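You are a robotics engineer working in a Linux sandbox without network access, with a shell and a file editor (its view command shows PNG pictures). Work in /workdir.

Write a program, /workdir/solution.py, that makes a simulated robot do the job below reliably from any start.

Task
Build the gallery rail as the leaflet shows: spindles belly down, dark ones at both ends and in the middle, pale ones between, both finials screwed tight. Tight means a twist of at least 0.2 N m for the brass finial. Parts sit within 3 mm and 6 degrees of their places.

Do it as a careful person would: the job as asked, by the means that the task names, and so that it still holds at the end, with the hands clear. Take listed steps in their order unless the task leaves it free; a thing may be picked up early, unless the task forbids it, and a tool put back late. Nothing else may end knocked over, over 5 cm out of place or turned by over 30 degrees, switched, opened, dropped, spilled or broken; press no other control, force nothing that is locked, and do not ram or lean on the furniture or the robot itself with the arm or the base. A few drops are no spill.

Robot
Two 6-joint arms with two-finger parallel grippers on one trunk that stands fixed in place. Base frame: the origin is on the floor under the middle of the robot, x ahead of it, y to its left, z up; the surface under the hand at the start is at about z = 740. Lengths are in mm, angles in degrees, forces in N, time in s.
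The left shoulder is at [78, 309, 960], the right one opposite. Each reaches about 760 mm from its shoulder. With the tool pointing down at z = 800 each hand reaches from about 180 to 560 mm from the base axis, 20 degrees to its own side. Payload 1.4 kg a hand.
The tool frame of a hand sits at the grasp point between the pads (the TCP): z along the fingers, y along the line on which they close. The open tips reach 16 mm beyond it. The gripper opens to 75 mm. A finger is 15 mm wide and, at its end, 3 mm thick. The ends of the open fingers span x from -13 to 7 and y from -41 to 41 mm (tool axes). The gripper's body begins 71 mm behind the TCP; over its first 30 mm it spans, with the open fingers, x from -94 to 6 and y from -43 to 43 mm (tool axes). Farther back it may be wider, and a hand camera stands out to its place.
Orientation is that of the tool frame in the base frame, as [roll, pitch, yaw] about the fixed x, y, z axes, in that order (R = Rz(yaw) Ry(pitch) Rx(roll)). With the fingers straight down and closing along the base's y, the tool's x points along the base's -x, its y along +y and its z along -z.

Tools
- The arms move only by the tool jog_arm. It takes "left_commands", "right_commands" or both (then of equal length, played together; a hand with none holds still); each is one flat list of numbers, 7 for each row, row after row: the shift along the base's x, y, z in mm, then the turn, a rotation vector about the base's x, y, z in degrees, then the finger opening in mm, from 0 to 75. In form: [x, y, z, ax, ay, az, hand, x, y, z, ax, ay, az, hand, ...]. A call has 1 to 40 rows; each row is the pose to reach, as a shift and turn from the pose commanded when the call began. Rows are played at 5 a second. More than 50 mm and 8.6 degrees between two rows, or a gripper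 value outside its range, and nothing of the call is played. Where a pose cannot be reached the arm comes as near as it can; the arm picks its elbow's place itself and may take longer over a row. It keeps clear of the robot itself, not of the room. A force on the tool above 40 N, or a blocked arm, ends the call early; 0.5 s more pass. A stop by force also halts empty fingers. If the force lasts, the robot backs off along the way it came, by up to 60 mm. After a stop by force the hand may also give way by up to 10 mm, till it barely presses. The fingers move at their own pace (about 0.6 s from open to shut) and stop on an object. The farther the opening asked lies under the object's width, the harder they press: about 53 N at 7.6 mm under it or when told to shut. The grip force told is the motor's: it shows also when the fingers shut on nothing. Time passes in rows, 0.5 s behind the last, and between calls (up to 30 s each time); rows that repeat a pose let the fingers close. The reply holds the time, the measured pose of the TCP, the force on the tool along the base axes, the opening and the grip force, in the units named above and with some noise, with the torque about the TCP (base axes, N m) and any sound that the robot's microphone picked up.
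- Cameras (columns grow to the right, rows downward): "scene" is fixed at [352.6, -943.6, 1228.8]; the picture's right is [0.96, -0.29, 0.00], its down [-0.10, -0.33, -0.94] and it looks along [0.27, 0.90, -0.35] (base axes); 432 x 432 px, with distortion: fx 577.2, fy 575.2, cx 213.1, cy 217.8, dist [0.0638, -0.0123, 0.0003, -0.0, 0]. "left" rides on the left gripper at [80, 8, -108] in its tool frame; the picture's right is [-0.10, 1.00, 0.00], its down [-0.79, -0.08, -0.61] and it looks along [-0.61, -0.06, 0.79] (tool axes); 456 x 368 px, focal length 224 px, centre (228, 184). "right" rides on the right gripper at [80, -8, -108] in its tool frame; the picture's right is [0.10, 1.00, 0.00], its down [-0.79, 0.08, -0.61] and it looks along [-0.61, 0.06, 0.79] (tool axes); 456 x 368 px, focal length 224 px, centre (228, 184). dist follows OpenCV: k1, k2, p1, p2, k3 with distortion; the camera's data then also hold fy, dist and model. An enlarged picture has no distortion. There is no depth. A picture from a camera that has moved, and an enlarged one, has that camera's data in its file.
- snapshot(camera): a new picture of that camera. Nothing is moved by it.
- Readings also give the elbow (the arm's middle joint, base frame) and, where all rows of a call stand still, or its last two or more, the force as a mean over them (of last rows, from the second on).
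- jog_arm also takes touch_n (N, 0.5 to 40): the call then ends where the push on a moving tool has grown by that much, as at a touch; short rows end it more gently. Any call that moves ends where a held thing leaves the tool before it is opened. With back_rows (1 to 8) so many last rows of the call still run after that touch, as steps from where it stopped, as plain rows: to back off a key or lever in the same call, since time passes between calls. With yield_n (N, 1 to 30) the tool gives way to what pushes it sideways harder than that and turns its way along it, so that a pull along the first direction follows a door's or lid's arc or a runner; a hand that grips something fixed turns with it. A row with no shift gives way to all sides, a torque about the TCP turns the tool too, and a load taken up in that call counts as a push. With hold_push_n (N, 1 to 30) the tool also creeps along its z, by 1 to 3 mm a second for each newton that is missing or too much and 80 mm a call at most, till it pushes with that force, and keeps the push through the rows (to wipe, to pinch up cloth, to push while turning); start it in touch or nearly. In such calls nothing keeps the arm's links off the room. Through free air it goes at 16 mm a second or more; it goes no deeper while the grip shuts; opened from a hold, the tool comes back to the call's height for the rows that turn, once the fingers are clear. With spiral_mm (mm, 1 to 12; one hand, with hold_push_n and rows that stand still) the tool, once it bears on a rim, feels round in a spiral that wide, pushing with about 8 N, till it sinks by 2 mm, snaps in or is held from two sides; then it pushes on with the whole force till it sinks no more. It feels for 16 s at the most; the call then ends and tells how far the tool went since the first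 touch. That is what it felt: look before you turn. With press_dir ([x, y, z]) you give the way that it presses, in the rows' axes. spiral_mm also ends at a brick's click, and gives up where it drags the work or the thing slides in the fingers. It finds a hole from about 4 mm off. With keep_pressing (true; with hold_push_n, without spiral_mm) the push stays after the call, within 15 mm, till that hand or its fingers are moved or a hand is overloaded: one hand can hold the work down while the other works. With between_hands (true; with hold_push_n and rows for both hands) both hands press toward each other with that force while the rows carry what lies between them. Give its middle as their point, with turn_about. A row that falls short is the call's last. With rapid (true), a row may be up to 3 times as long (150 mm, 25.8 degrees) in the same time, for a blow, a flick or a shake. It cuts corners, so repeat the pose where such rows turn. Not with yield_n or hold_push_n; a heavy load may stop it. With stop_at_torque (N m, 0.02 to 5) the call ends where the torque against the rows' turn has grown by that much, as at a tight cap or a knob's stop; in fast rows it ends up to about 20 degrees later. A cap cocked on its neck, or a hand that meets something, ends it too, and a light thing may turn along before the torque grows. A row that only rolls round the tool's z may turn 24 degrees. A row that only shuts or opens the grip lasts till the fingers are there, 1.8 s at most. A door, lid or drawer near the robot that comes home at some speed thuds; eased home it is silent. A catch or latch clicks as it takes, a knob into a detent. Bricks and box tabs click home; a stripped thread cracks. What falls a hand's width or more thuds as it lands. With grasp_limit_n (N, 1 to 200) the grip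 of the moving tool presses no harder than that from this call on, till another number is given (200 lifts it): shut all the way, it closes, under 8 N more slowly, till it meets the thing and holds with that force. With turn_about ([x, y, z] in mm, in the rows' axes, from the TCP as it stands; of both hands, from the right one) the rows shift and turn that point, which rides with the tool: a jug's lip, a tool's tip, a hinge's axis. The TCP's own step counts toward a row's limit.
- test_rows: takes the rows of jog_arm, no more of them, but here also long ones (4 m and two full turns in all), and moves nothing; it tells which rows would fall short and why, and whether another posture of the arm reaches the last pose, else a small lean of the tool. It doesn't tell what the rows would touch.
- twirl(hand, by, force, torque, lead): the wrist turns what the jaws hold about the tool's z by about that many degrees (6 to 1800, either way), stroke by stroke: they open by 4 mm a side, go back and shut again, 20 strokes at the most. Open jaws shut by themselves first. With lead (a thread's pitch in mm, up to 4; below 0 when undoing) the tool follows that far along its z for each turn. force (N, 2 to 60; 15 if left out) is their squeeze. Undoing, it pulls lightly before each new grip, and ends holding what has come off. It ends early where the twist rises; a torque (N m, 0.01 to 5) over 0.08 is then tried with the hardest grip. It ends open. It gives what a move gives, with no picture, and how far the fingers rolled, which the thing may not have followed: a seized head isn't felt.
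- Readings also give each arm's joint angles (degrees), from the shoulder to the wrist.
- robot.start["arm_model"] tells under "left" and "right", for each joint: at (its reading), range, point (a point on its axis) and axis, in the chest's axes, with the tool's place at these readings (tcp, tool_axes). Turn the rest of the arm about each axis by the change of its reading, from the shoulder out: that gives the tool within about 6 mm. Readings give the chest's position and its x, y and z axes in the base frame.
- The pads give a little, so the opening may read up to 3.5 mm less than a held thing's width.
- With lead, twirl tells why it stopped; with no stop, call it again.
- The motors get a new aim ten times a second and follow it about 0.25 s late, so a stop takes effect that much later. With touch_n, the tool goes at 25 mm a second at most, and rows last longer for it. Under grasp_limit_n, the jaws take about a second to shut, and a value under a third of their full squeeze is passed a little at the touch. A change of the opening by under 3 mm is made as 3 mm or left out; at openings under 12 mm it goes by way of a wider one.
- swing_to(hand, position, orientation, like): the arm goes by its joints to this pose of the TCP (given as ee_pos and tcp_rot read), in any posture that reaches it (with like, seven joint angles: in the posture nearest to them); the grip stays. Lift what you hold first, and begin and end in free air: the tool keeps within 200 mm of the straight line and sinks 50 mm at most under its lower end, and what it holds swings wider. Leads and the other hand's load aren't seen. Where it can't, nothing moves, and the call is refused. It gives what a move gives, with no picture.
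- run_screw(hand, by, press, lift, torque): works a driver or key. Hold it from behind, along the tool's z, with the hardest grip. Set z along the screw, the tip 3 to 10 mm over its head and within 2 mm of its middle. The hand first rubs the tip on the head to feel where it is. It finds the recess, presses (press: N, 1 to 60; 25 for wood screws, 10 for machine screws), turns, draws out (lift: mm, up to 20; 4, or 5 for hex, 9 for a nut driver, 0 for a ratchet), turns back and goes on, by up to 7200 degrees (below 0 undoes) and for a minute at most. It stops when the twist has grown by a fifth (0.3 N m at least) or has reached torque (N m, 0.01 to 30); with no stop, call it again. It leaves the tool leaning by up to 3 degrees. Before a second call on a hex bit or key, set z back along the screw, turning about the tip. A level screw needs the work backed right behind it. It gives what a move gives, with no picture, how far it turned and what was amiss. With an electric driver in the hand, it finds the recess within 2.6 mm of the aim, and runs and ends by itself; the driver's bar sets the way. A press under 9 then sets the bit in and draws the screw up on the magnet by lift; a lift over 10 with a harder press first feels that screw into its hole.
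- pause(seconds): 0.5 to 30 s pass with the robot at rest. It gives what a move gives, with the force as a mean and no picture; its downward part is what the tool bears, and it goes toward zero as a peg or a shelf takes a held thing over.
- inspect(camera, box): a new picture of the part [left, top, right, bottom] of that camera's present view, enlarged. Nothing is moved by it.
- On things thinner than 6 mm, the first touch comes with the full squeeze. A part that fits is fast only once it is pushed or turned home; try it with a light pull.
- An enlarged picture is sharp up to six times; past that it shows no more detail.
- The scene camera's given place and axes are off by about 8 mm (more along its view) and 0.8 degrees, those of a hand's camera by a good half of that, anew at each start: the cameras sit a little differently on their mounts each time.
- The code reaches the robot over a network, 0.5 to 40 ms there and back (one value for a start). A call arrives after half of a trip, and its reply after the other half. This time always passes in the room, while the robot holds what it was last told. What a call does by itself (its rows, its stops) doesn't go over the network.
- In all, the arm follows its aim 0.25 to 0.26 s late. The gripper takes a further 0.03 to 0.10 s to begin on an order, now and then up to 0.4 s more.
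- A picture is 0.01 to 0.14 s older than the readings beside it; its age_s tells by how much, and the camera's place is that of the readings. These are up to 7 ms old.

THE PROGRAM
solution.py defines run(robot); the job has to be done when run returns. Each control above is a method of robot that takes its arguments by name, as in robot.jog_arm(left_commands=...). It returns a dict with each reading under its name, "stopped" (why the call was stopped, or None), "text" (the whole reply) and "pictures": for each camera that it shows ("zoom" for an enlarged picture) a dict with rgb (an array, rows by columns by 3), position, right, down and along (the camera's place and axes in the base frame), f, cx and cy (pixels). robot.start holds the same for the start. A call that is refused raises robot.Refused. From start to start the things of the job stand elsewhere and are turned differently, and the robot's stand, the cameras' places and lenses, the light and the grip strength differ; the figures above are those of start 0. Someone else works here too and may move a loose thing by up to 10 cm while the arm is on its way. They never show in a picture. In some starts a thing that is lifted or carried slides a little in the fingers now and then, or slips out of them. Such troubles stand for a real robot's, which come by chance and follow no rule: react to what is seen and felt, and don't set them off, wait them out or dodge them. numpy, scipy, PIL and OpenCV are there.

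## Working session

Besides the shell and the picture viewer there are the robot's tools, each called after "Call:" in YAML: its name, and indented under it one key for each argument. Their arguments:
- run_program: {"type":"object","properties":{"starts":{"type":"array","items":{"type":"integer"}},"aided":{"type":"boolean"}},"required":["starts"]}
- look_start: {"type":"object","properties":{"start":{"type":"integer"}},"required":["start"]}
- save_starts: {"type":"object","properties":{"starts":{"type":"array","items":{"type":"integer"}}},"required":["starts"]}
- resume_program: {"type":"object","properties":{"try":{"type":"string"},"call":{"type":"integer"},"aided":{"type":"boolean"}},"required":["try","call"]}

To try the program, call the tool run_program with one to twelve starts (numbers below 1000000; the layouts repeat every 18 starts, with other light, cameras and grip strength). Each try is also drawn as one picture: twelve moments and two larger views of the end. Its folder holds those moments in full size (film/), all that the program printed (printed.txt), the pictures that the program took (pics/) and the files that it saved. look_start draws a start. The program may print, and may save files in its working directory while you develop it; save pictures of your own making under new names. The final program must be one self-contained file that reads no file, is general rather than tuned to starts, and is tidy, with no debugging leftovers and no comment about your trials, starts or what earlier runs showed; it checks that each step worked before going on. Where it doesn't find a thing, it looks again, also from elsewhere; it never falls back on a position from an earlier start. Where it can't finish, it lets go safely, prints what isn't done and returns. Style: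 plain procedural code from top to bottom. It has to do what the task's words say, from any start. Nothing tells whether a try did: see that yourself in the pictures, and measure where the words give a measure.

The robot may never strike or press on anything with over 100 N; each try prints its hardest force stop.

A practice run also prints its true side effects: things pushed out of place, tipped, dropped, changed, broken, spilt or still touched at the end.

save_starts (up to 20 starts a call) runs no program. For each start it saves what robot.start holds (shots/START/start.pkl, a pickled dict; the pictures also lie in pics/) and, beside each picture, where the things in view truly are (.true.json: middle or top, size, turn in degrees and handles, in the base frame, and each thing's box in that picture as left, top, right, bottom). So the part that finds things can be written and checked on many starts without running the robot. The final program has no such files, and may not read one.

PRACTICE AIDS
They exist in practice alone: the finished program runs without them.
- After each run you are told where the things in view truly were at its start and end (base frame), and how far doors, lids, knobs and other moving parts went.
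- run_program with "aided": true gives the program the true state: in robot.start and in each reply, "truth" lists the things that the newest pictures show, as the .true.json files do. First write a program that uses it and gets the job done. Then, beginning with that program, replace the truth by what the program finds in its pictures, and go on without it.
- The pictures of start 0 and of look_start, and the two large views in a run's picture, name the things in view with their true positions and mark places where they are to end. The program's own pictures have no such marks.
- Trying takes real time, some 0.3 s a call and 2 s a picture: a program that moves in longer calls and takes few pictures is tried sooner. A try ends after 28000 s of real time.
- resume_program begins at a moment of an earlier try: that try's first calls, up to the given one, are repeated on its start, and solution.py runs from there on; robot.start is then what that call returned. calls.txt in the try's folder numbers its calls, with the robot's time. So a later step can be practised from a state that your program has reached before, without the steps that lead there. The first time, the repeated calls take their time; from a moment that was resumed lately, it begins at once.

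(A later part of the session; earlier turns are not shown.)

```bash
cd /workdir && cat src/30_motion.py src/40_calib.py
```

```text
# ---------------------------------------------------------------- moving and looking

def note(job, reply):
    """Keeps a reply's readings, and follows how far each arm lags in the backlash of its first joint."""
    before = {hand: read_joints(job, hand)[0] for hand in HANDS}
    job["reading"].update(reply)
    for hand in HANDS:
        job["lag"][hand] = np.clip(job["lag"][hand] + before[hand] - read_joints(job, hand)[0], -BASE_PLAY, BASE_PLAY)
    return reply


def read_pose(job, hand):
    return (np.array(job["reading"][hand + "_ee_pos"], float),
            Rotation.from_euler("xyz", job["reading"][hand + "_tcp_rot"], degrees=True).as_matrix())


def read_joints(job, hand, pose=None):
    rough = np.array(job["reading"][hand + "_joint angles"], float)[JOINTS]
    return solve_joints(job["arm"][hand], pose or read_pose(job, hand), rough)[0]


def link_joints(job, hand, pose=None):
    return read_joints(job, hand, pose) + np.eye(6)[0] * job["lag"][hand]


def here(job, hand):
    """The tool's true pose."""
    return true_tool(job["arm"][hand], link_joints(job, hand))


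def gap(job, hand):
    return job["reading"][hand + "_finger_gap"]


def play(job, paths, **options):
    """Plays equally long lists of motor poses, one for each moving hand. Tells why it was stopped."""
    for first in range(0, len(next(iter(paths.values()))), 40):
        rows = {}
        for hand, path in paths.items():
            p, rotation = job["command"][hand]
            rows[hand + "_commands"] = [float(x) for pose in path[first:first + 40] for x in
                                        (*(pose[0] - p), *turn_vector(pose[1] @ rotation.T), job["opening"][hand])]
        reply = note(job, job["robot"].jog_arm(**rows, **options))
        stopped = reply["stopped"] or ("out of reach" if "out of reach" in reply["text"] else None)
        for hand, path in paths.items():
            job["command"][hand] = read_pose(job, hand) if stopped else path[first:first + 40][-1]
        if stopped:
            return stopped
    return None


def motor_pose(job, hand, pose):
    arm = job["arm"][hand]
    return forward(arm, joints_for(arm, pose, read_joints(job, hand))[0])[0]


def line(job, starts, ends, step):
    """Straight paths for the hands between motor poses; the tools turn as their joints would take them."""
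    joints = {hand: [solve_joints(job["arm"][hand], pose, read_joints(job, hand))[0] for pose in (starts[hand], ends[hand])]
              for hand in ends}
    count = int(np.ceil(max(max(np.linalg.norm(ends[hand][0] - starts[hand][0]) / step for hand in ends), 1)))
    while True:
        paths = {}
        for hand, (a, b) in joints.items():
            whole = turn_vector(ends[hand][1] @ starts[hand][1].T)
            wide = np.linalg.norm(whole) > 60 or abs(b[5] - a[5]) > 90
            paths[hand] = [(starts[hand][0] + t * (ends[hand][0] - starts[hand][0]),
                            forward(job["arm"][hand], a + t * (b - a))[0][1] if wide else turn(whole * t) @ starts[hand][1])
                           for t in np.arange(1, count + 1) / count]
        turns = [np.linalg.norm(turn_vector(b[1] @ a[1].T))
                 for hand, path in paths.items() for a, b in zip([starts[hand]] + path, path)]
        if max(turns) < min(8, 2 + step / 4) or count > 150:
            return paths
        count += 1 + count // 8


def raised(job, hand, path):
    """A path of motor poses with those raised at which the hand or its load would hang too low."""
    arm, q, rows = job["arm"][hand], read_joints(job, hand), []
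    for pose in path:
        q = solve_joints(arm, pose, q)[0]
        tool = true_tool(arm, q)
        rows.append(shifted(pose, above(tool, job["load"].get(hand))[0] - tool[0]))
    return rows


def move(job, poses, step=35, hold=0, high=False, **options):
    """Takes the tools in straight lines to true poses, by some mm a row. Tells why it was stopped."""
    paths = line(job, job["command"], {hand: motor_pose(job, hand, pose) for hand, pose in poses.items()}, step)
    if high:
        paths = {hand: raised(job, hand, path[:-1]) + path[-1:] for hand, path in paths.items()}
    return play(job, {hand: path + path[-1:] * hold for hand, path in paths.items()}, **options)


def travel(job, poses, step=35, high=False):
    """A move through free air, with time to settle; what is left of the way after a stop or a lost aim is made up."""
    for _ in range(3):
        stopped = move(job, poses, step, 1 + int(step / 8), high)
        check_loads(job)
        if stopped and "force" in stopped:
            raise Trouble("the arm met something on its way")
        astray = [hand for hand in poses if np.linalg.norm(read_pose(job, hand)[0] - job["command"][hand][0]) > 16
                  or np.linalg.norm(turn_vector(read_pose(job, hand)[1] @ job["command"][hand][1].T)) > 3.5]
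        if not stopped and not astray:
            return
        for hand in astray:
            job["command"][hand] = read_pose(job, hand)


def check_loads(job):
    for hand, (kind, _) in list(job["load"].items()):
        if gap(job, hand) < GRIP_RADIUS[kind] / 2:
            del job["load"][hand]
            job["carried"] = job["carried"] if job["load"] else None
            raise Trouble(f"a {kind} slipped out of the {hand} hand")


def fly(job, poses):
    """Takes the tools up, and over all things to poses."""
    tops = {hand: above(here(job, hand), job["load"].get(hand)) for hand in poses}
    if any(top[0][2] > here(job, hand)[0][2] + 6 for hand, top in tops.items()):
        travel(job, tops, 20)
    travel(job, poses, high=True)


def set_fingers(job, openings, **options):
    job["opening"].update(openings)
    return play(job, {hand: [job["command"][hand]] * 2 for hand in openings}, **options)


def park_pose(hand):
    return np.array([270.0, SIDE[hand] * 440, 1000]), tool_rotation(SIDE[hand] * 15, 0)


def park(job, hands):
    away = [hand for hand in hands if np.linalg.norm(here(job, hand)[0] - park_pose(hand)[0]) > 25]
    if away:
        fly(job, {hand: park_pose(hand) for hand in away})


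def place_view(job, view):
    """Sets a view's true camera and tool poses from the arm's errors as they are known now."""
    arm = job["arm"][view["hand"]]
    view["tool"] = true_tool(arm, view["q"])
    view["camera"] = compose(view["tool"], true_mount(arm))
    return view


def look(job, hand, box=None):
    """A view from a hand's camera, of the whole picture or of a box in it."""
    if box is None:
        picture = job["robot"].snapshot(camera=hand)["pictures"][hand]
    else:
        picture = job["robot"].inspect(camera=hand, box=[int(round(x)) for x in box])["pictures"]["zoom"]
    tool = compose(picture_pose(picture), inverse(job["arm"][hand]["mount"]))
    return place_view(job, {"hand": hand, "rgb": np.asarray(picture["rgb"]), "f": picture["f"], "gap": gap(job, hand),
                            "centre": np.array([picture["cx"], picture["cy"]]) - 0.5, "q": link_joints(job, hand, tool)})


def look_at(job, hand, points, margin):
    """An enlarged view that holds the points with some mm round them."""
    arm = job["arm"][hand]
    size = arm["size"]
    pixels, depth = project(dict(arm, camera=compose(here(job, hand), true_mount(arm))), np.atleast_2d(points))
    room = (margin * arm["f"] / np.maximum(depth, 40))[:, None]
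    low, high = np.clip((pixels - room).min(0), 0, size), np.clip((pixels + room).max(0), 0, size)
    span = size * np.clip(((high - low) / size).max(), 1 / 6, 1)
    low = np.clip((low + high - span) / 2, 0, size - span)
    return look(job, hand, [*low, *(low + span)])


def look_wide(job, hand):
    """The two quarters of the picture that the gripper leaves free, each enlarged."""
    width, height = job["arm"][hand]["size"]
    return [look(job, hand, [left, 0, left + width / 2, height / 2]) for left in (0, width / 2)]


# ---------------------------------------------------------------- colours and holes

def tints(view):
    """Each pixel's log ratios red/green and red/blue, beyond those of the table's top."""
    if "tints" not in view:
        log = np.log(cv2.GaussianBlur(view["rgb"].astype(np.float32), (0, 0), 1.0) + 6)
        ratios = log[..., :1] - log[..., 1:]
        rows, columns = np.mgrid[4:log.shape[0]:8, 4:log.shape[1]:8].reshape(2, -1)
        ground = on_plane(view, np.c_[columns, rows], TABLE)
        table = (free_mask(view)[rows, columns] > 0) & (np.abs(ground[:, :2] - [460, 0]) < [230, 560]).all(1)
        found = ratios[rows, columns][table | (table.sum() < 60)]
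        view["tints"] = ratios - np.median(found[found[:, 1] <= np.percentile(found[:, 1], 75)], axis=0)
    return view["tints"]


def ramp(values, low, high):
    return np.clip((values - low) / (high - low), 0, 1).astype(np.float32)


def colour_map(view, colour):
    """How much (0 to 1) each pixel looks like any wood, the red wood, the blocks' wood or brass."""
    if ("colour", colour) not in view:
        red, warm = np.moveaxis(tints(view), -1, 0)
        ruddy = red - 0.33 * warm
        view["colour", colour] = free_mask(view) * {
            "wood": lambda: ramp(warm, 0.22, 0.4),
            "red": lambda: ramp(warm, 0.3, 0.5) * ramp(ruddy, 0.085, 0.12),
            "tan": lambda: ramp(warm, 0.25, 0.42) * ramp(ruddy, 0.125, 0.095) * ramp(ruddy, -0.04, 0),
            "brass": lambda: ramp(warm, 0.3, 0.55) * ramp(ruddy, 0.005, -0.025)}[colour]()
    return view["colour", colour]


def find_holes(view):
    """Pixel places of small dark spots with wood all round them."""
    red = cv2.GaussianBlur(view["rgb"][..., 0].astype(np.float32), (0, 0), 0.8)
    ground = cv2.morphologyEx(red, cv2.MORPH_CLOSE, cv2.getStructuringElement(cv2.MORPH_ELLIPSE, (33, 33)))
    labels, _ = ndimage.label(red < 0.65 * ground)
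    wood, spots = colour_map(view, "wood"), []
    for label, box in enumerate(ndimage.find_objects(labels), 1):
        if any(part.start < 4 or part.stop > size - 4 for part, size in zip(box, red.shape)):
            continue
        box = tuple(slice(part.start - 4, part.stop + 4) for part in box)
        spot = labels[box] == label
        if not 5 <= spot.sum() < 900:
            continue
        wide = ndimage.binary_dilation(spot, iterations=2)
        ring = ndimage.binary_dilation(wide, iterations=2) & ~wide
        light = np.median(red[box][ring])
        if wood[box][ring].mean() > 0.9 and red[box][spot].min() < 0.58 * light:
            weight = ramp(red[box], 0.85 * light, 0.5 * light) * wide
            spots.append((np.mgrid[box] * weight).sum((1, 2))[::-1] / weight.sum())
    return np.array(spots).reshape(-1, 2)


def board_pose(place):
    """The pose of a board that lies on the table at (x, y, heading)."""
    return np.array([place[0], place[1], TABLE]), yawed(place[2])


def on_board(kind, pose, along, across=0.0):
    """Points on a board's top."""
    along, across = np.broadcast_arrays(np.asarray(along, float), across)
    return pose[0] + np.stack([along, across, np.full(along.shape, BOARD[kind][2])], -1) @ pose[1].T


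def colour_at(views, colour, points):
    """The mean of a colour at points over the views that show them, and whether any does."""
    pixels = [project(view, points)[0] for view in views]
    seen = sum(sample(free_mask(view), p) for view, p in zip(views, pixels))
    return sum(sample(colour_map(view, colour), p) for view, p in zip(views, pixels)) / np.maximum(seen, 0.5), seen > 0.5


def hole_rows(points):
    """Rows of evenly spaced points: for each the points' numbers and their steps along the row."""
    rows = []
    for i, j in itertools.combinations(range(len(points)), 2):
        if not 0.8 < np.linalg.norm(points[j] - points[i]) / PITCH < 1.25 or any({i, j} <= set(r[0]) for r in rows):
            continue
        row = {0: i, 1: j}
        for way in (1, -1):
            for _ in range(9):
                last, before = sorted(row)[::-way][:2]
                pace = (points[row[last]] - points[row[before]]) / abs(last - before)
                misses = [np.linalg.norm(points - points[row[last]] - n * pace, axis=1) / (2 + 2 * n) for n in (1, 2, 3)]
                n = next((n for n, miss in enumerate(misses) if miss.min() < 1), None)
                if n is None:
                    break
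                row[last + way * (n + 1)] = int(misses[n].argmin())
        if len(row) >= 4:
            rows.append((list(row.values()), np.array(list(row))))
    return rows


def hole_rays(views):
    """The rays to the holes that the views from one place show."""
    for view in views:
        if "holes" not in view:
            view["holes"] = find_holes(view)
    return np.vstack([(view["holes"] - view["centre"]) / view["f"] for view in views])


def ray_points(view, rays, height):
    return on_plane(view, rays * view["f"] + view["centre"], height)


def rail_misfit(views, kind, pose, scale):
    """How many points on a rail lack its colour, or beside it have it, and how many points were seen."""
    half, centre = BOARD[kind][1] / 2, on_board(kind, pose, 0)
    along, across = (a.ravel() for a in np.meshgrid(np.arange(-273, 274, 14.0), [-half - 6, -half + 4, half - 4, half + 6]))
    inside = (np.abs(along) < RAIL_LENGTH / 2) & (np.abs(across) < half)
    points, eye = on_board(kind, pose, along, across), centre + (views[0]["camera"][0] - centre) / scale
    flank = hidden_by(kind, pose, eye + (points - eye) * (eye[2] - TABLE) / (eye[2] - centre[2]), eye) & ~inside
    wood, seen = colour_at(views, "red", centre + (points - centre) * scale)
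    return (np.abs(wood - inside) * (seen & ~flank)).sum(), seen.sum()


def name_holes(views):
    """Tells by the rails' ends and widths which holes the views from one place show: {rail: (rays, places along it)}."""
    rays, named = hole_rays(views), {}
    points = ray_points(views[0], rays, TABLE + 16)
    for members, steps in hole_rows(points):
        pace, origin = np.polyfit(steps, points[members], 1)
        if pace[1] < 0:
            pace, steps = -pace, -steps
        guesses = []
        for kind, middle in itertools.product(RAILS, np.arange(steps.max() - 5.5, steps.min() + 5.6)):
            pose = board_pose(np.r_[(origin + middle * pace)[:2], heading(pace)])
            misfit, seen = rail_misfit(views, kind, pose, np.linalg.norm(pace) / PITCH)
            guesses.append((misfit + 4 * (np.abs(steps - middle) > 5).sum(), seen, kind, (steps - middle) * PITCH))
        guesses.sort(key=lambda guess: guess[0])
        if len(guesses) > 1 and guesses[0][0] < min(0.15 * guesses[0][1], guesses[1][0] - 3):
            _, _, kind, along = guesses[0]
            real = np.abs(along) < HOLES[kind][-1][0] + 1
            if real.sum() > len(named.get(kind, [[]])[0]):
                named[kind] = rays[members][real], along[real]
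    return named


def match_holes(views, poses, gate):
    """Like name_holes, but by nearness to where the rails' holes are expected."""
    rays, named = hole_rays(views), {}
    for kind, pose in poses.items():
        along = np.array([place for place, _ in HOLES[kind]])
        holes = on_board(kind, pose, along)
        apart = np.linalg.norm(ray_points(views[0], rays, holes[0, 2])[:, None] - holes, axis=2)
        near = apart.min(1) < gate
        if near.sum() >= 2:
            named[kind] = rays[near], along[apart.argmin(1)[near]]
    return named


# ---------------------------------------------------------------- calibration

def error_motions(arm, view, points):
    """How points seem to move, for the camera, with each of the arm's errors."""
    base = base_error(arm)
    _, pivots, axes = forward(arm, view["q"] + joint_errors(arm, view["q"]))
    pivots, axes = base[0] + pivots @ base[1].T, axes @ base[1].T
    eye, camera_axes = view["camera"][0], view["camera"][1].T

    def swing(axis, pivot):
        return np.radians(np.cross(axis, points - pivot))

    joints = [swing(axis, pivot) for axis, pivot in zip(axes, pivots)]
    return -np.array(joints + [joints[i + 1] * torque for i, torque in enumerate(gravity_torques(arm, view["q"]))]
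                     + [way + 0 * points for way in np.eye(3)] + [swing(axis, pivots[0]) for axis in np.eye(3)[:2]]
                     + [way + 0 * points for way in camera_axes] + [swing(axis, eye) for axis in camera_axes])


def ray_rates(view, points, moves):
    """The rays to points, and their change with each of the moves."""
    local, moves = (points - view["camera"][0]) @ view["camera"][1], moves @ view["camera"][1]
    rays = local[:, :2] / local[:, 2:]
    return rays.ravel(), ((moves[..., :2] - moves[..., 2:] * rays) / local[:, 2:]).reshape(len(moves), -1).T


def solve_errors(job, sightings, places):
    """Adjusts both arms' errors and the rails' places to the holes and fingertips seen. Gives each rail sighting's miss."""
    count = len(ERROR_MEAN)
    first = {"left": 0, "right": count, **{kind: 2 * count + 3 * i for i, kind in enumerate(places)}}
    spread = np.r_[ERROR_SPREAD, ERROR_SPREAD, [100, 100, 30] * len(places)]
    play_of_joints = np.array([0.03, 0.03, 0.03, 0.04, 0.06, 0.08])
    for softness in (0.1, 0.1, 0.3, 0.5, 0.5, 0.5):
        normal, misses = np.diag(spread ** -2.0), []
        right = np.concatenate([ERROR_MEAN - job["arm"][hand]["errors"] for hand in HANDS] + [ZERO] * len(places)) / spread ** 2
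        for number, (view, named) in enumerate(sightings):
            arm, own = job["arm"][view["hand"]], slice(first[view["hand"]], first[view["hand"]] + count)
            place_view(job, view)
            offsets, rates = [], []
            for kind, (rays, where) in named.items():
                points = (on_board(kind, board_pose(places[kind]), where) if kind in RAILS
                          else view["tool"][0] + where @ view["tool"][1].T)
                moves = np.zeros((len(spread), *points.shape))
                moves[own] = error_motions(arm, view, points)
                if kind in RAILS:
                    moves[first[kind]:first[kind] + 2] = np.eye(3)[:2, None]
                    moves[first[kind] + 2] = np.radians(np.cross(UP, points - board_pose(places[kind])[0]))
                else:
                    moves[own][:15] = 0
                predicted, rate = ray_rates(view, points, moves)
                offsets.append(rays.ravel() - predicted)
                rates.append(rate)
                if kind in RAILS:
                    misses.append((np.median(np.linalg.norm(offsets[-1].reshape(-1, 2), axis=1)), number, kind))
            if named:
                offset, rate = np.concatenate(offsets), np.vstack(rates)
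                loose = rate[:, own][:, :6] * play_of_joints
                weight = np.linalg.inv(np.diag(0.0008 ** 2 + (offset * softness) ** 2) + loose @ loose.T)
                normal += rate.T @ weight @ rate
                right += rate.T @ weight @ offset
        step = np.linalg.solve(normal, right)
        for hand in HANDS:
            job["arm"][hand]["errors"] += step[first[hand]:first[hand] + count]
        for kind in places:
            places[kind] = places[kind] + step[first[kind]:first[kind] + 3]
    return misses


def rail_place(view, kind, rays, along):
    pace, middle = np.polyfit(along, ray_points(view, rays, TABLE + BOARD[kind][2]), 1)
    return np.r_[middle[:2], heading(pace)]


def fit_arms(job, stations, tips):
    """Calibrates both arms on the views from all stations. Gives the rails' poses, or None if it didn't work out."""
    for _ in range(2):
        sightings = [(views[0], name_holes([place_view(job, view) for view in views])) for views in stations]
        while True:
            found = {kind: [rail_place(view, kind, *named[kind]) for view, named in sightings if kind in named] for kind in RAILS}
            places = {kind: np.median(found[kind], axis=0) for kind in RAILS if found[kind]}
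            miss, number, kind = max(solve_errors(job, sightings + tips, places), default=(0, 0, None))
            if miss < 0.012:
                break
            del sightings[number][1][kind]
    for gate in (8, 3):
        poses = {kind: board_pose(place) for kind, place in places.items()}
        sightings = [(views[0], match_holes([place_view(job, view) for view in views], poses, gate)) for views in stations]
        solve_errors(job, sightings + tips, places)
    seen = [sum(view["hand"] == hand and bool(named) for view, named in sightings) for hand in HANDS]
    return {kind: board_pose(place) for kind, place in places.items()} if len(places) == 2 and min(seen) >= 6 else None


def see_fingertips(job, hand):
    """Where the camera sees the tips of the open fingers."""
    tips = []
    for side in (-1, 1):
        tool, tip = here(job, hand), np.array([[5, side * 39.2, 15.5]])
        view = look_at(job, hand, tool[0] + (tip - [0, 0, 6]) @ tool[1].T, 22)
        fitted, share, _ = fit_outline([view], side, view["tool"], [slide(way, 6, 11) for way in view["camera"][1].T[:2]])
        if share > 0.65:
            ray = (project(view, fitted[0] + tip @ fitted[1].T)[0] - view["centre"]) / view["f"]
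            tips.append((view, {"finger": (ray, tip)}))
    return tips


# Tool poses (x, y, z, yaw, pitch) of the left hand for looking round; the right hand's are mirrored.
ROUND = [(330, 80, 1000, 0, 20), (300, 130, 1000, 0, 0), (300, 420, 1000, 0, 0), (400, 430, 1000, 0, 22),
         (440, 230, 1000, 0, 22), (430, 400, 970, -65, 22), (420, 170, 970, 55, 22)]
CLOSER = [(480, 130, 930, -80, 12), (420, 60, 910, -20, 0), (430, 120, 920, -25, 45), (510, 200, 920, -50, 32),
          (400, 120, 910, 25, 18)]


def lookout(hand, spot):
    x, y, z, yaw, pitch = spot
    return np.array([x, SIDE[hand] * y, z], float), tool_rotation(SIDE[hand] * yaw, pitch)


def calibrate(job):
    """Finds each arm's errors from pictures of the rails' holes and of its fingertips. Gives the rails' poses and the views."""
    for lean in (0, 8, -8):
        stations, tips = [], []
        for hand in HANDS:
            tips += see_fingertips(job, hand)
            for spot in ROUND + CLOSER:
                job["opening"][hand] = 75 if spot in CLOSER[1:3] else 0
                travel(job, {hand: lookout(hand, np.add(spot, [0, 0, 0, lean, 0]))})
                if job["opening"][hand]:
                    set_fingers(job, {hand: 75})
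                    tips += see_fingertips(job, hand)
                stations.append(look_wide(job, hand))
            job["opening"][hand] = 75
            park(job, [hand])
        rails = fit_arms(job, stations, tips)
        if rails:
            return rails, [place_view(job, view) for views in stations for view in views]
        for hand in HANDS:
            job["arm"][hand]["errors"] = ERROR_MEAN.copy()
    raise Trouble("the two rails weren't found")
```

```bash
cd /workdir && cat src/50_find.py src/60_plan.py
```

```text
# ---------------------------------------------------------------- finding the parts

def length_of(kind):
    return PROFILE[kind][-1][0]


def radius_of(kind):
    return max(radius for _, radius in PROFILE[kind])


def along_axis(pose, heights):
    return pose[0] + np.multiply.outer(heights, pose[1][:, 2])


def middle_of(thing):
    kind = thing["kind"]
    return along_axis(thing["pose"], length_of(kind) / 2 if kind in PROFILE else BOARD[kind][2])


def upright(pose):
    return pose[1][2, 2] > 0.9


def standing(point):
    return np.array(point, float), np.eye(3)


def lying(kind, middle, angle):
    """The pose of a turned part that lies on the table with its middle at (x, y) and its top toward a heading."""
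    rotation = yawed(angle) @ turn([0, 90, 0])
    return np.array([*middle[:2], TABLE + radius_of(kind)]) - rotation[:, 2] * length_of(kind) / 2, rotation


def new_thing(job, kind, colour, pose=None, on=None, seat=None):
    """A thing is 'seen' while its pose is known, moves with what it is 'on', and has a 'seat' once it is built in."""
    job["things"].append({"kind": kind, "colour": colour, "pose": pose, "seen": pose is not None, "on": on, "seat": seat,
                          "turns": 0.0, "tight": False})
    return job["things"][-1]


def open_seats(job, kind):
    return [seat for seat in SEATS if seat[0] == kind and all(thing["seat"] != seat for thing in job["things"])]


def seat_pose(job, seat):
    return compose(job["bottom"]["pose"], standing([seat[2], 0, seat[3]]))


def at_end(job, kind, side):
    """The rod, post or finial that is built in at one end, if any."""
    return next((thing for thing in job["things"] if thing["seat"] and thing["seat"][0] == kind and side * thing["seat"][2] > 0), None)


def set_pose(job, thing, pose):
    for other in job["things"]:
        if other["on"] is thing:
            other["pose"] = compose(pose, compose(inverse(thing["pose"]), other["pose"]))
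    thing.update(pose=pose, seen=True)


def solids(job, *but):
    """(kind, pose) of all that is known to be on the table, save some things."""
    return [(thing["kind"], thing["pose"]) for thing in job["things"]
            if thing["seen"] and (thing["on"] or thing)["seen"] and not any(thing is other for other in but)]


def convex_pieces(kind, pose, grow=0.0):
    """Sets of points whose convex hulls make up a part, grown by some mm."""
    if kind in BOARD:
        length, width, height = BOARD[kind]
        pieces = np.array([list(itertools.product((-1, 1), (-1, 1), (0, 1)))]) * [length / 2 + grow, width / 2 + grow, height + grow]
    else:
        angles = np.linspace(0, 2 * np.pi, 16, endpoint=False)
        rings = np.array([np.c_[(r + grow) * np.cos(angles), (r + grow) * np.sin(angles), np.full(16, h)] for h, r in PROFILE[kind]])
        rings[[0, -1], :, 2] += [[-grow], [grow]]
        pieces = np.concatenate([rings[:-1], rings[1:]], axis=1)
    return pose[0] + pieces @ pose[1].T


def silhouette(view, parts, grow=0.0):
    """1 where the picture shows one of the parts, given as (kind, pose)."""
    mask = np.zeros(view["rgb"].shape[:2], np.uint8)
    for kind, pose in parts:
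        pixels, depth = project(view, convex_pieces(kind, pose, grow))
        if depth.max() > 20 and (pixels.max((0, 1)) > 0).all() and (pixels.min((0, 1)) < mask.shape[::-1]).all():
            for piece in np.clip(pixels * 8, -1e5, 1e5).round().astype(np.int32):
                cv2.fillConvexPoly(mask, cv2.convexHull(piece), 1, shift=3)
    return mask


def unclaimed(view, known):
    """1 where the picture shows neither the gripper nor one of the known things."""
    return free_mask(view) * (1 - silhouette(view, known, 2.5))


def colour_plans(views, colour, heights, known):
    """Plans of the table at some heights: in what share of the views each cell has the colour."""
    cells = np.vstack([np.dstack([*PLAN, np.full(PLAN[0].shape, TABLE + height)]) for height in heights]).astype(np.float32)
    hits, counts = 0, 0.3
    for view in views:
        mask = unclaimed(view, known)
        pixels, depth = project(view, cells)
        both = cv2.remap(np.dstack([colour_map(view, colour) * mask, mask]), pixels.astype(np.float32), None, cv2.INTER_LINEAR)
        weight = (depth > 40) * np.minimum(1, (350 / depth) ** 2)
        hits, counts = hits + both[..., 0] * weight, counts + both[..., 1] * weight
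    return np.split((hits / counts).astype(np.float32), len(heights))


def patch_score(plan, length, width, angle):
    """How well a rectangle of the colour, with little of it round about, fits at each cell of a plan."""
    reach = np.arange(-int(length / 2 / CELL) - 5, int(length / 2 / CELL) + 6) * CELL
    x, y = np.meshgrid(reach, reach, indexing="ij")
    along, across = np.abs(np.tensordot(yawed(-angle)[:2, :2], [x, y], 1))
    outside = np.maximum(along - length / 2, across - width / 2)
    inner, ring = outside < -1, (outside > 6) & (outside < 13)
    return cv2.filter2D(plan, -1, (inner / inner.sum() - 0.7 * ring / ring.sum()).astype(np.float32))


def peaks(scores, count, apart):
    """The best places in a stack of score plans, as (x, y) and the plan's number."""
    best, found = np.max(scores, axis=0), []
    while len(found) < count and best.max() > 0.2:
        i, j = np.unravel_index(best.argmax(), best.shape)
        found.append((np.array([PLAN[0][i, j], PLAN[1][i, j]]), int(np.argmax([score[i, j] for score in scores]))))
        best[np.hypot(*(PLAN - found[-1][0][:, None, None])) < apart] = 0
    return found


def guess_poses(views, kind, colour, known, count):
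    """Poses on the table at which the colours suggest a thing of this kind; each guess is a list of rivals."""
    angles = np.arange(0, 180, 10.0)
    if kind in BOARD:
        length, width, height = BOARD[kind]
        plan, = colour_plans(views, colour, [height], known)
        angles = np.arange(0, 180, 4.0)
        return [[board_pose([*place, angles[i]])]
                for place, i in peaks([patch_score(plan, length, width, a) for a in angles], count, width)]
    length, width = length_of(kind), 1.7 * radius_of(kind)
    plans = colour_plans(views, colour, [radius_of(kind), 0.45 * length, 0.8 * length], known)
    on_end = peaks([np.mean([patch_score(plan, width, width, 0) for plan in plans], axis=0)], count, 25)
    on_side = peaks([patch_score(plans[0], length, width, a) for a in angles], count, 25)
    guesses = [[standing([*place, TABLE])] for place, _ in on_end]
    for place, i in on_side:
        turns = (0, 180) if length > 2 * width else range(0, 360, 45)
        guesses.append([lying(kind, place, angles[i] + more) for more in turns])
    return guesses


def best_views(views, kind, pose, known, count):
    """The few views that show most of a thing, the nearer the better."""
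    points = along_axis(pose, np.linspace(0, length_of(kind), 5)) if kind in PROFILE else on_board(kind, pose, np.linspace(-0.45, 0.45, 7) * BOARD[kind][0])
    merits = []
    for view in views:
        pixels, depth = project(view, points)
        seen = (sample(free_mask(view), pixels) > 0.9) & (depth > 40)
        for other, other_pose in in_the_way([view], points, known) if seen.any() else ():
            seen &= ~hidden_by(other, other_pose, points, view["camera"][0])
        merits.append((seen * view["f"] / depth).mean() * seen.mean())
    return [views[i] for i in np.argsort(merits)[::-1][:count] if merits[i] > 0]


def in_the_way(views, points, known, margin=20):
    """Those of the known things that may hide some of the points."""
    paths = np.vstack([(points[:, None] + np.arange(6, 200, 4)[:, None] * unit(view["camera"][0] - points)[:, None]).reshape(-1, 3)
                       for view in views])
    return [(kind, pose) for kind, pose in known if distance_to(kind, pose, paths).min() < margin]


def distance_to(kind, pose, points):
    """Roughly how far points lie outside a part."""
    local = (points - pose[0]) @ pose[1]
    if kind in BOARD:
        half = np.array(BOARD[kind]) / 2
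        beyond = np.abs(local - half * UP) - half
    else:
        heights, radii = np.array(PROFILE[kind], float).T
        radius = np.interp(local[..., 2], heights + 1e-6 * np.arange(len(heights)), radii)
        beyond = np.stack([np.hypot(local[..., 0], local[..., 1]) - radius, np.abs(local[..., 2] - heights[-1] / 2) - heights[-1] / 2], -1)
    return np.linalg.norm(np.maximum(beyond, 0), axis=-1) + np.minimum(beyond.max(-1), 0)


def core_points(kind, pose):
    """Points inside a turned part's outline, or on a board's top, for telling its colour."""
    if kind in PROFILE:
        return along_axis(pose, np.linspace(0.2, 0.85, 9) * length_of(kind))
    length, width, _ = BOARD[kind]
    return on_board(kind, pose, *(a.ravel() for a in np.meshgrid(np.linspace(-0.47, 0.47, 15) * length, [-0.35 * width, 0.35 * width])))


def colour_match(view, kind, colour, pose, known):
    """How well (0 to 1) the colour fills a thing's silhouette and ends at it."""
    inside, around = silhouette(view, [(kind, pose)]), silhouette(view, [(kind, pose)], 5)
    doubtful = [(other, other_pose) for other, other_pose in known if colour != "brass" or other == "finial"]
    front = silhouette(view, in_the_way([view], core_points(kind, pose), known, 4), 1.5)
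    weight = free_mask(view) * (1 - front) * np.maximum(inside, around * (1 - silhouette(view, doubtful, 2)))
    found = colour_map(view, colour)
    return (weight * inside * found).sum() / ((weight * np.maximum(inside, found)).sum() + 1e-6)


def fit_resting(views, kind, colour, pose, known, search, turning=0):
    """Fits a thing that may have slid and turned on what it rests on. Gives its pose and how well (0 to 1) it fits."""
    fits = []
    freedoms = [slide(way, 2 + search, search) for way in np.eye(3)[:2]]
    if kind in BOARD or not upright(pose):
        freedoms.append(swivel(UP, core_points(kind, pose).mean(0), 2 + turning, turning))
    for view in best_views(views, kind, pose, known, 3):
        others = in_the_way([view], core_points(kind, pose), known)
        fitted, share, found = fit_outline([view], kind, pose, freedoms, others)
        fits.append((fitted, np.sqrt(share) * min(1, found / 30) * colour_match(view, kind, colour, fitted, known)))
        if fits[0][1] < 0.15:
            break
    if not fits:
        return pose, 0
    return max(fits[:2], key=lambda fit: fit[1])[0], np.mean([fit for _, fit in fits])


def find_things(views, kind, colour, known, count):
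    """Up to count things of a kind on the table, apart from the known ones, as (pose, fit), best first."""
    fits = []
    for rivals in guess_poses(views, kind, colour, known, count + 2):
        turning = 5 if kind in BOARD else 24 if len(rivals) > 2 else 10
        fits.append(max((fit_resting(views, kind, colour, pose, known, 6, turning) for pose in rivals), key=lambda fit: fit[1]))
    found = []
    for pose, fit in sorted(fits, key=lambda fit: -fit[1]):
        core = core_points(kind, pose)
        if fit > GOOD_FIT and all(distance_to(*other, core).min() > 2 for other in known + [(kind, p) for p, _ in found]):
            found.append((pose, fit))
    return found[:count]


def slot_pose(kind, pose, along):
    """The pose of a spindle that stands in a board."""
    return standing(on_board(kind, pose, along) - TENON * UP)


def find_in_blocks(job, views, missing):
    """Looks into the blocks' slots for missing spindles of one colour."""
    blocks = [thing for thing in job["things"] if thing["kind"] == "block" and thing["seen"]]
    slots = [(block, slot_pose("block", block["pose"], along)) for block in blocks for along in BLOCK_SLOTS]
    for block, pose in slots:
        taken = any(distance_to(*other, along_axis(pose, 50)) < 0 for other in solids(job))
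        beside = [("spindle", other) for _, other in slots if other is not pose]
        shown = best_views(views, "spindle", pose, beside, 4)
        if missing and shown and not taken:
            colours = [colour_at([view], missing[0]["colour"], along_axis(pose, np.arange(35, 80, 5)))[0].mean() for view in shown]
            if np.median(colours) > 0.6:
                missing.pop().update(pose=pose, seen=True, on=block)


def find_in_seats(job, views, missing):
    """Looks whether missing parts of one kind and colour already stand where they belong."""
    for seat in open_seats(job, missing[0]["kind"]) if missing and job["bottom"]["seen"] else ():
        pose = seat_pose(job, seat)
        if missing and seat[1] == missing[0]["colour"] and fit_resting(views, *seat[:2], pose, solids(job), 1)[1] > GOOD_FIT + 0.1:
            missing.pop().update(pose=pose, seen=True, on=job["bottom"], seat=seat)


def survey(job, views):
    """Checks the loose things against the views, and searches them for those that aren't where they were."""
    for kind, colour, _ in KIT:
        group = [thing for thing in job["things"] if (thing["kind"], thing["colour"]) == (kind, colour)
                 and not thing["seat"] and thing is not job["carried"]]
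        for thing in group:
            if thing["on"]:
                thing.update(seen=False, on=None)
            elif thing["seen"]:
                pose, fit = fit_resting(views, kind, colour, thing["pose"], solids(job, thing), 4, 2)
                set_pose(job, thing, pose if fit > GOOD_FIT else thing["pose"])
                thing["seen"] = fit > GOOD_FIT
        if kind == "spindle":
            find_in_blocks(job, views, [thing for thing in group if not thing["seen"]])
        if kind in PROFILE:
            find_in_seats(job, views, [thing for thing in group if not thing["seen"]])
        missing = [thing for thing in group if not thing["seen"]]
        for thing, (pose, _) in zip(missing, find_things(views, kind, colour, solids(job), len(missing)) if missing else ()):
            set_pose(job, thing, pose)


# ---------------------------------------------------------------- choosing a grip

def cloud(parts):
    """Balls (x, y, z, radius) that stand for the parts, given as (kind, pose)."""
    balls = [np.zeros((0, 4))]
    for kind, pose in parts:
        if kind in BOARD:
            length, width, _ = BOARD[kind]
            along, across = np.meshgrid(np.linspace(-0.5, 0.5, int(length / 6)) * length, np.linspace(-0.5, 0.5, 5) * width)
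            balls.append(np.c_[on_board(kind, pose, along.ravel(), across.ravel()), np.zeros(along.size)])
        else:
            heights = np.arange(0.4 * radius_of(kind), length_of(kind) - 2, 3)
            balls.append(np.c_[along_axis(pose, heights), np.interp(heights, *np.transpose(PROFILE[kind]))])
    return np.vstack(balls)


def hand_corners(tool):
    boxes = [list(itertools.product(*box.T)) for box in HAND_BOXES]
    return tool[0] + np.vstack(boxes) @ tool[1].T


def finger_points(tool, opening):
    return tool[0] + np.vstack([finger_corners(opening, side) for side in (-1, 1)]) @ tool[1].T


def clearance(tool, opening, balls):
    """How far the hand keeps from the balls, and its body from the table."""
    local = (balls[:, :3] - tool[0]) @ tool[1]
    x, y, z = local.T
    heights, thick, reach = np.array(FINGER[::-1]).T
    half = np.interp(z, heights, thick) / 2
    beyond = [np.c_[np.maximum(x - 7, -np.interp(z, heights, reach) - x), np.abs(np.abs(y) - opening / 2 - half) - half,
                    np.maximum(z - 16, heights[0] - z)]]
    beyond += [np.maximum(low - local, local - high) for low, high in HAND_BOXES]
    nearest = (np.linalg.norm(np.maximum(beyond, 0), axis=2) - balls[:, 3]).min(initial=50)
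    return min(nearest, hand_corners(tool)[:, 2].min() - TABLE)


def above(tool, load=None):
    """The pose raised till the hand and its load, given as (kind, pose in the tool), are over all things."""
    points = [hand_corners(tool), finger_points(tool, 40)]
    if load:
        points.append(convex_pieces(load[0], compose(tool, load[1])).reshape(-1, 3))
    return shifted(tool, max(0, CLEAR - np.vstack(points)[:, 2].min()) * UP)


def pitch_of(tool):
    return np.degrees(np.arctan2(-tool[1][2, 0], -tool[1][2, 2]))


def approach(tool, load=None):
    """Where the way down to a grip begins; a hand that leans far forward comes in at a slant."""
    return shifted(above(tool, load), -3.5 * max(0, pitch_of(tool) - 45) * np.cross(tool[1][:, 1], UP))


def pose_cost(job, hand, tool, top, opening, balls):
    """How awkward a tool pose is, with the way down to it from top; infinite if it can't be had."""
    arm = job["arm"][hand]
    if np.linalg.norm((tool[0] - 130 * tool[1][:, 2] - arm["points"][0])[:2]) > 660:
        return np.inf
    if tool[1][2, 2] > -0.2 or hand_corners(tool)[:, 2].min() < TABLE + 1.5:
        return np.inf
    slanted = np.linalg.norm((top[0] - tool[0])[:2]) > 3
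    free = min(clearance(shifted(tool, t * (top[0] - tool[0])), opening, balls) for t in np.arange(0, 0.9 if slanted else 0.1, 0.2))
    if free < 1.5:
        return np.inf
    q, room = joints_for(arm, tool)
    if room > 2:
        room = min(room, joints_for(arm, top, q)[1])
    if room <= 2:
        return np.inf
    # A nearly straight elbow makes the arm wander.
    tight = max(0, 12 - free) ** 2 + max(0, 12 - room) ** 2 + max(0, 72 - q[2]) ** 2 / 6
    return tight / 8 + abs(pitch_of(tool) - 15) / 10 + abs(q[5]) / 45 + abs(q[4] - 90) / 30


def opening_for(kind):
    return 2 * GRIP_RADIUS[kind] + 14


def grips(kind, pose):
    """The tool poses that grip a turned part, each with the part's pose in the tool."""
    axis = pose[1][:, 2]
    if upright(pose):
        rotations = [tool_rotation(yaw, pitch) for yaw in range(-120, 121, 15) for pitch in (0, 15, 25, 35, 43, 50, 57, 63, 67)]
    else:
        rotations = [tool_rotation(heading(way * axis), pitch) for way in (1, -1) for pitch in range(-45, 56, 5)]
    for rotation in rotations:
        tool = along_axis(pose, GRIP_AT[kind]), rotation
        tool = shifted(tool, max(0, TABLE + 3 - finger_points(tool, 0)[:, 2].min()) * UP)
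        across = unit(np.cross(rotation[:, 1], axis))
        yield tool, compose(inverse(tool), (pose[0], np.c_[across, np.cross(axis, across), axis]))


def spins(point):
    """The poses of a turned part that stands at a point."""
    return [(np.array(point, float), yawed(yaw)) for yaw in range(-180, 180, 15)]


def best_goal(job, hand, load, goals, balls, start):
    """The least awkward of some poses for a hand's load, and how awkward it is."""
    ends = [compose(goal, inverse(load[1])) for goal in goals]
    costs = [pose_cost(job, hand, end, above(end, load), opening_for(load[0]), balls) + np.linalg.norm(end[0] - start) / 300
             for end in ends]
    return goals[int(np.argmin(costs))], min(costs)


def best_grip(job, thing, goals, pose=None):
    """The least awkward way to take a part, from its own pose or another, to one of some poses, or None."""
    kind = thing["kind"]
    balls, plans = cloud(solids(job, thing)), []
    for hand in HANDS:
        ends = {}
        for tool, held in grips(kind, pose or thing["pose"]):
            key = tuple(np.round(np.r_[held[0], 20 * held[1][:, 2]]))
            if key in ends and ends[key][1] == np.inf:
                continue
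            cost = pose_cost(job, hand, tool, approach(tool, (kind, held)), opening_for(kind), balls)
            if cost < np.inf and key not in ends:
                ends[key] = best_goal(job, hand, (kind, held), goals, balls, tool[0])
            if cost < np.inf and ends[key][1] < np.inf:
                plans.append({"cost": cost + ends[key][1], "at goal": ends[key][1], "goal": ends[key][0],
                              "hand": hand, "tool": tool, "held": held})
    return min(plans, key=lambda plan: plan["cost"], default=None)


def free_spots(job, thing, reserved=()):
    """The best open places for setting a part down: one for each hand, and one that both reach."""
    balls, spots = cloud(solids(job, thing) + list(reserved)), []
    for hands in (["left"], ["right"], HANDS):
        places = np.array(list(itertools.product(range(235, 440, 15), range(-520, 521, 20), [TABLE])))
        free = np.linalg.norm(places[:, None, :2] - balls[:, :2], axis=2).min(1)
        reach = np.max([np.linalg.norm((places - job["arm"][hand]["points"][0])[:, :2], axis=1) for hand in hands], axis=0)
        spots.append(places[np.argmin(np.maximum(0, 110 - free) + 0.4 * np.abs(reach - 310))])
    return spots


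def step_aside(job, thing, goals=None, reserved=()):
    """A plan that stands a part on an open place, or else lays it there, so that it can go on to one of the goals; or None."""
    kind, spots = thing["kind"], free_spots(job, thing, reserved)
    on_end = [spins(spot) for spot in spots if kind != "spindle"]
    on_side = [[lying(kind, spot, angle)] for spot in spots for angle in range(0, 360, 30)]
    for rests in (on_end, on_side):
        plans = []
        for plan in filter(None, (best_grip(job, thing, poses) for poses in rests)):
            onward = best_grip(job, thing, goals[::2], plan["goal"]) if goals else {"cost": abs(plan["goal"][0][1] - thing["pose"][0][1]) / 100}
            if onward:
                plans.append((plan["cost"] + 2 * onward["cost"], plan))
        if plans:
            return min(plans, key=lambda option: option[0])[1]
    return None


def rail_path(job):
    """Poses for drawing the bottom rail near, between the blocks. It shoves the top rail before it and then backs off."""
    pose, paths = job["bottom"]["pose"], []
    blocks = cloud([(kind, place) for kind, place in solids(job) if kind == "block"])[:, :3]
    start = np.r_[pose[0][:2], heading(pose[1][:, 0])]
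    nearest = WORK_X - RAILS_APART + (BOARD["bottom"][1] + BOARD["top"][1]) / 2
    for y in range(-150, 151, 10):
        path = [board_pose(place) for place in (*np.linspace(start, [nearest, y, 90], 7)[1:], [WORK_X, y, 90])]
        free = min(distance_to("bottom", step, blocks).min(initial=100) for step in path)
        paths.append((10 * max(0, 35 - free) + abs(y), path))
    return min(paths, key=lambda option: option[0])[1]


def handle_grip(job, hand, handle, path):
    """The best tool pose for gripping a rod or its post, and for following the bottom rail along a path."""
    kind, rail = handle["kind"], job["bottom"]["pose"]
    fixed = cloud(solids(job, job["top"], job["bottom"], *(thing for thing in job["things"] if thing["on"] is job["bottom"])))
    options = []
    for tool, _ in grips(kind, handle["pose"]):
        cost = pose_cost(job, hand, tool, approach(tool), opening_for(kind), cloud(solids(job, handle)))
        for pose in (compose(step, compose(inverse(rail), tool)) for step in path if cost < np.inf):
            cost += pose_cost(job, hand, pose, pose, opening_for(kind), fixed) / 3
        options.append((cost, tool))
    cost, tool = min(options, key=lambda option: option[0])
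    if cost == np.inf:
        raise Trouble("the bottom rail can't be drawn near")
    return tool


def watch_pose(job, hand, point, working):
    """A pose from which a hand's camera sees a point from the side, while the other tool is at a working pose."""
    arm, other = job["arm"][hand], job["arm"][OTHER[hand]]
    joints = forward(other, joints_for(other, working)[0])[1]
    busy = np.vstack([hand_corners(working), working[0], np.linspace(joints[2], joints[4], 6)])
    facing = unit((point - compose(working, other["mount"])[0]) * [1, 1, 0])
    sights, options = point + np.outer([1, 12, 30, 50], UP), []
    for way, distance, slope in itertools.product((25, 40, 55, 70, 85, 100), (280, 340, 420), (0.55, 0.8)):
        rotation = tool_rotation(-SIDE[hand] * way, 65 - np.degrees(np.arctan(slope)))
        forth = yawed(-SIDE[hand] * way)[:, 0]
        eye = point + distance * (slope * UP - forth)
        tool = eye - rotation @ arm["mount"][0], rotation
        apart = np.linalg.norm(np.vstack([hand_corners(tool), tool[0]])[:, None] - busy, axis=2).min()
        if apart > 110 and above(tool)[0][2] < tool[0][2] + 1 and joints_for(arm, tool)[1] > 5:
            hidden = sum(hidden_by(kind, pose, sights, eye).sum() for kind, pose in solids(job) if kind != "rod")
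            options.append((hidden + 4 * (forth @ facing) ** 2 + abs(way - 60) / 40 + distance / 300 + slope + 100 / apart, tool))
    if not options:
        raise Trouble(f"the {hand} hand has no place to watch from")
    return min(options, key=lambda option: option[0])[1]
```

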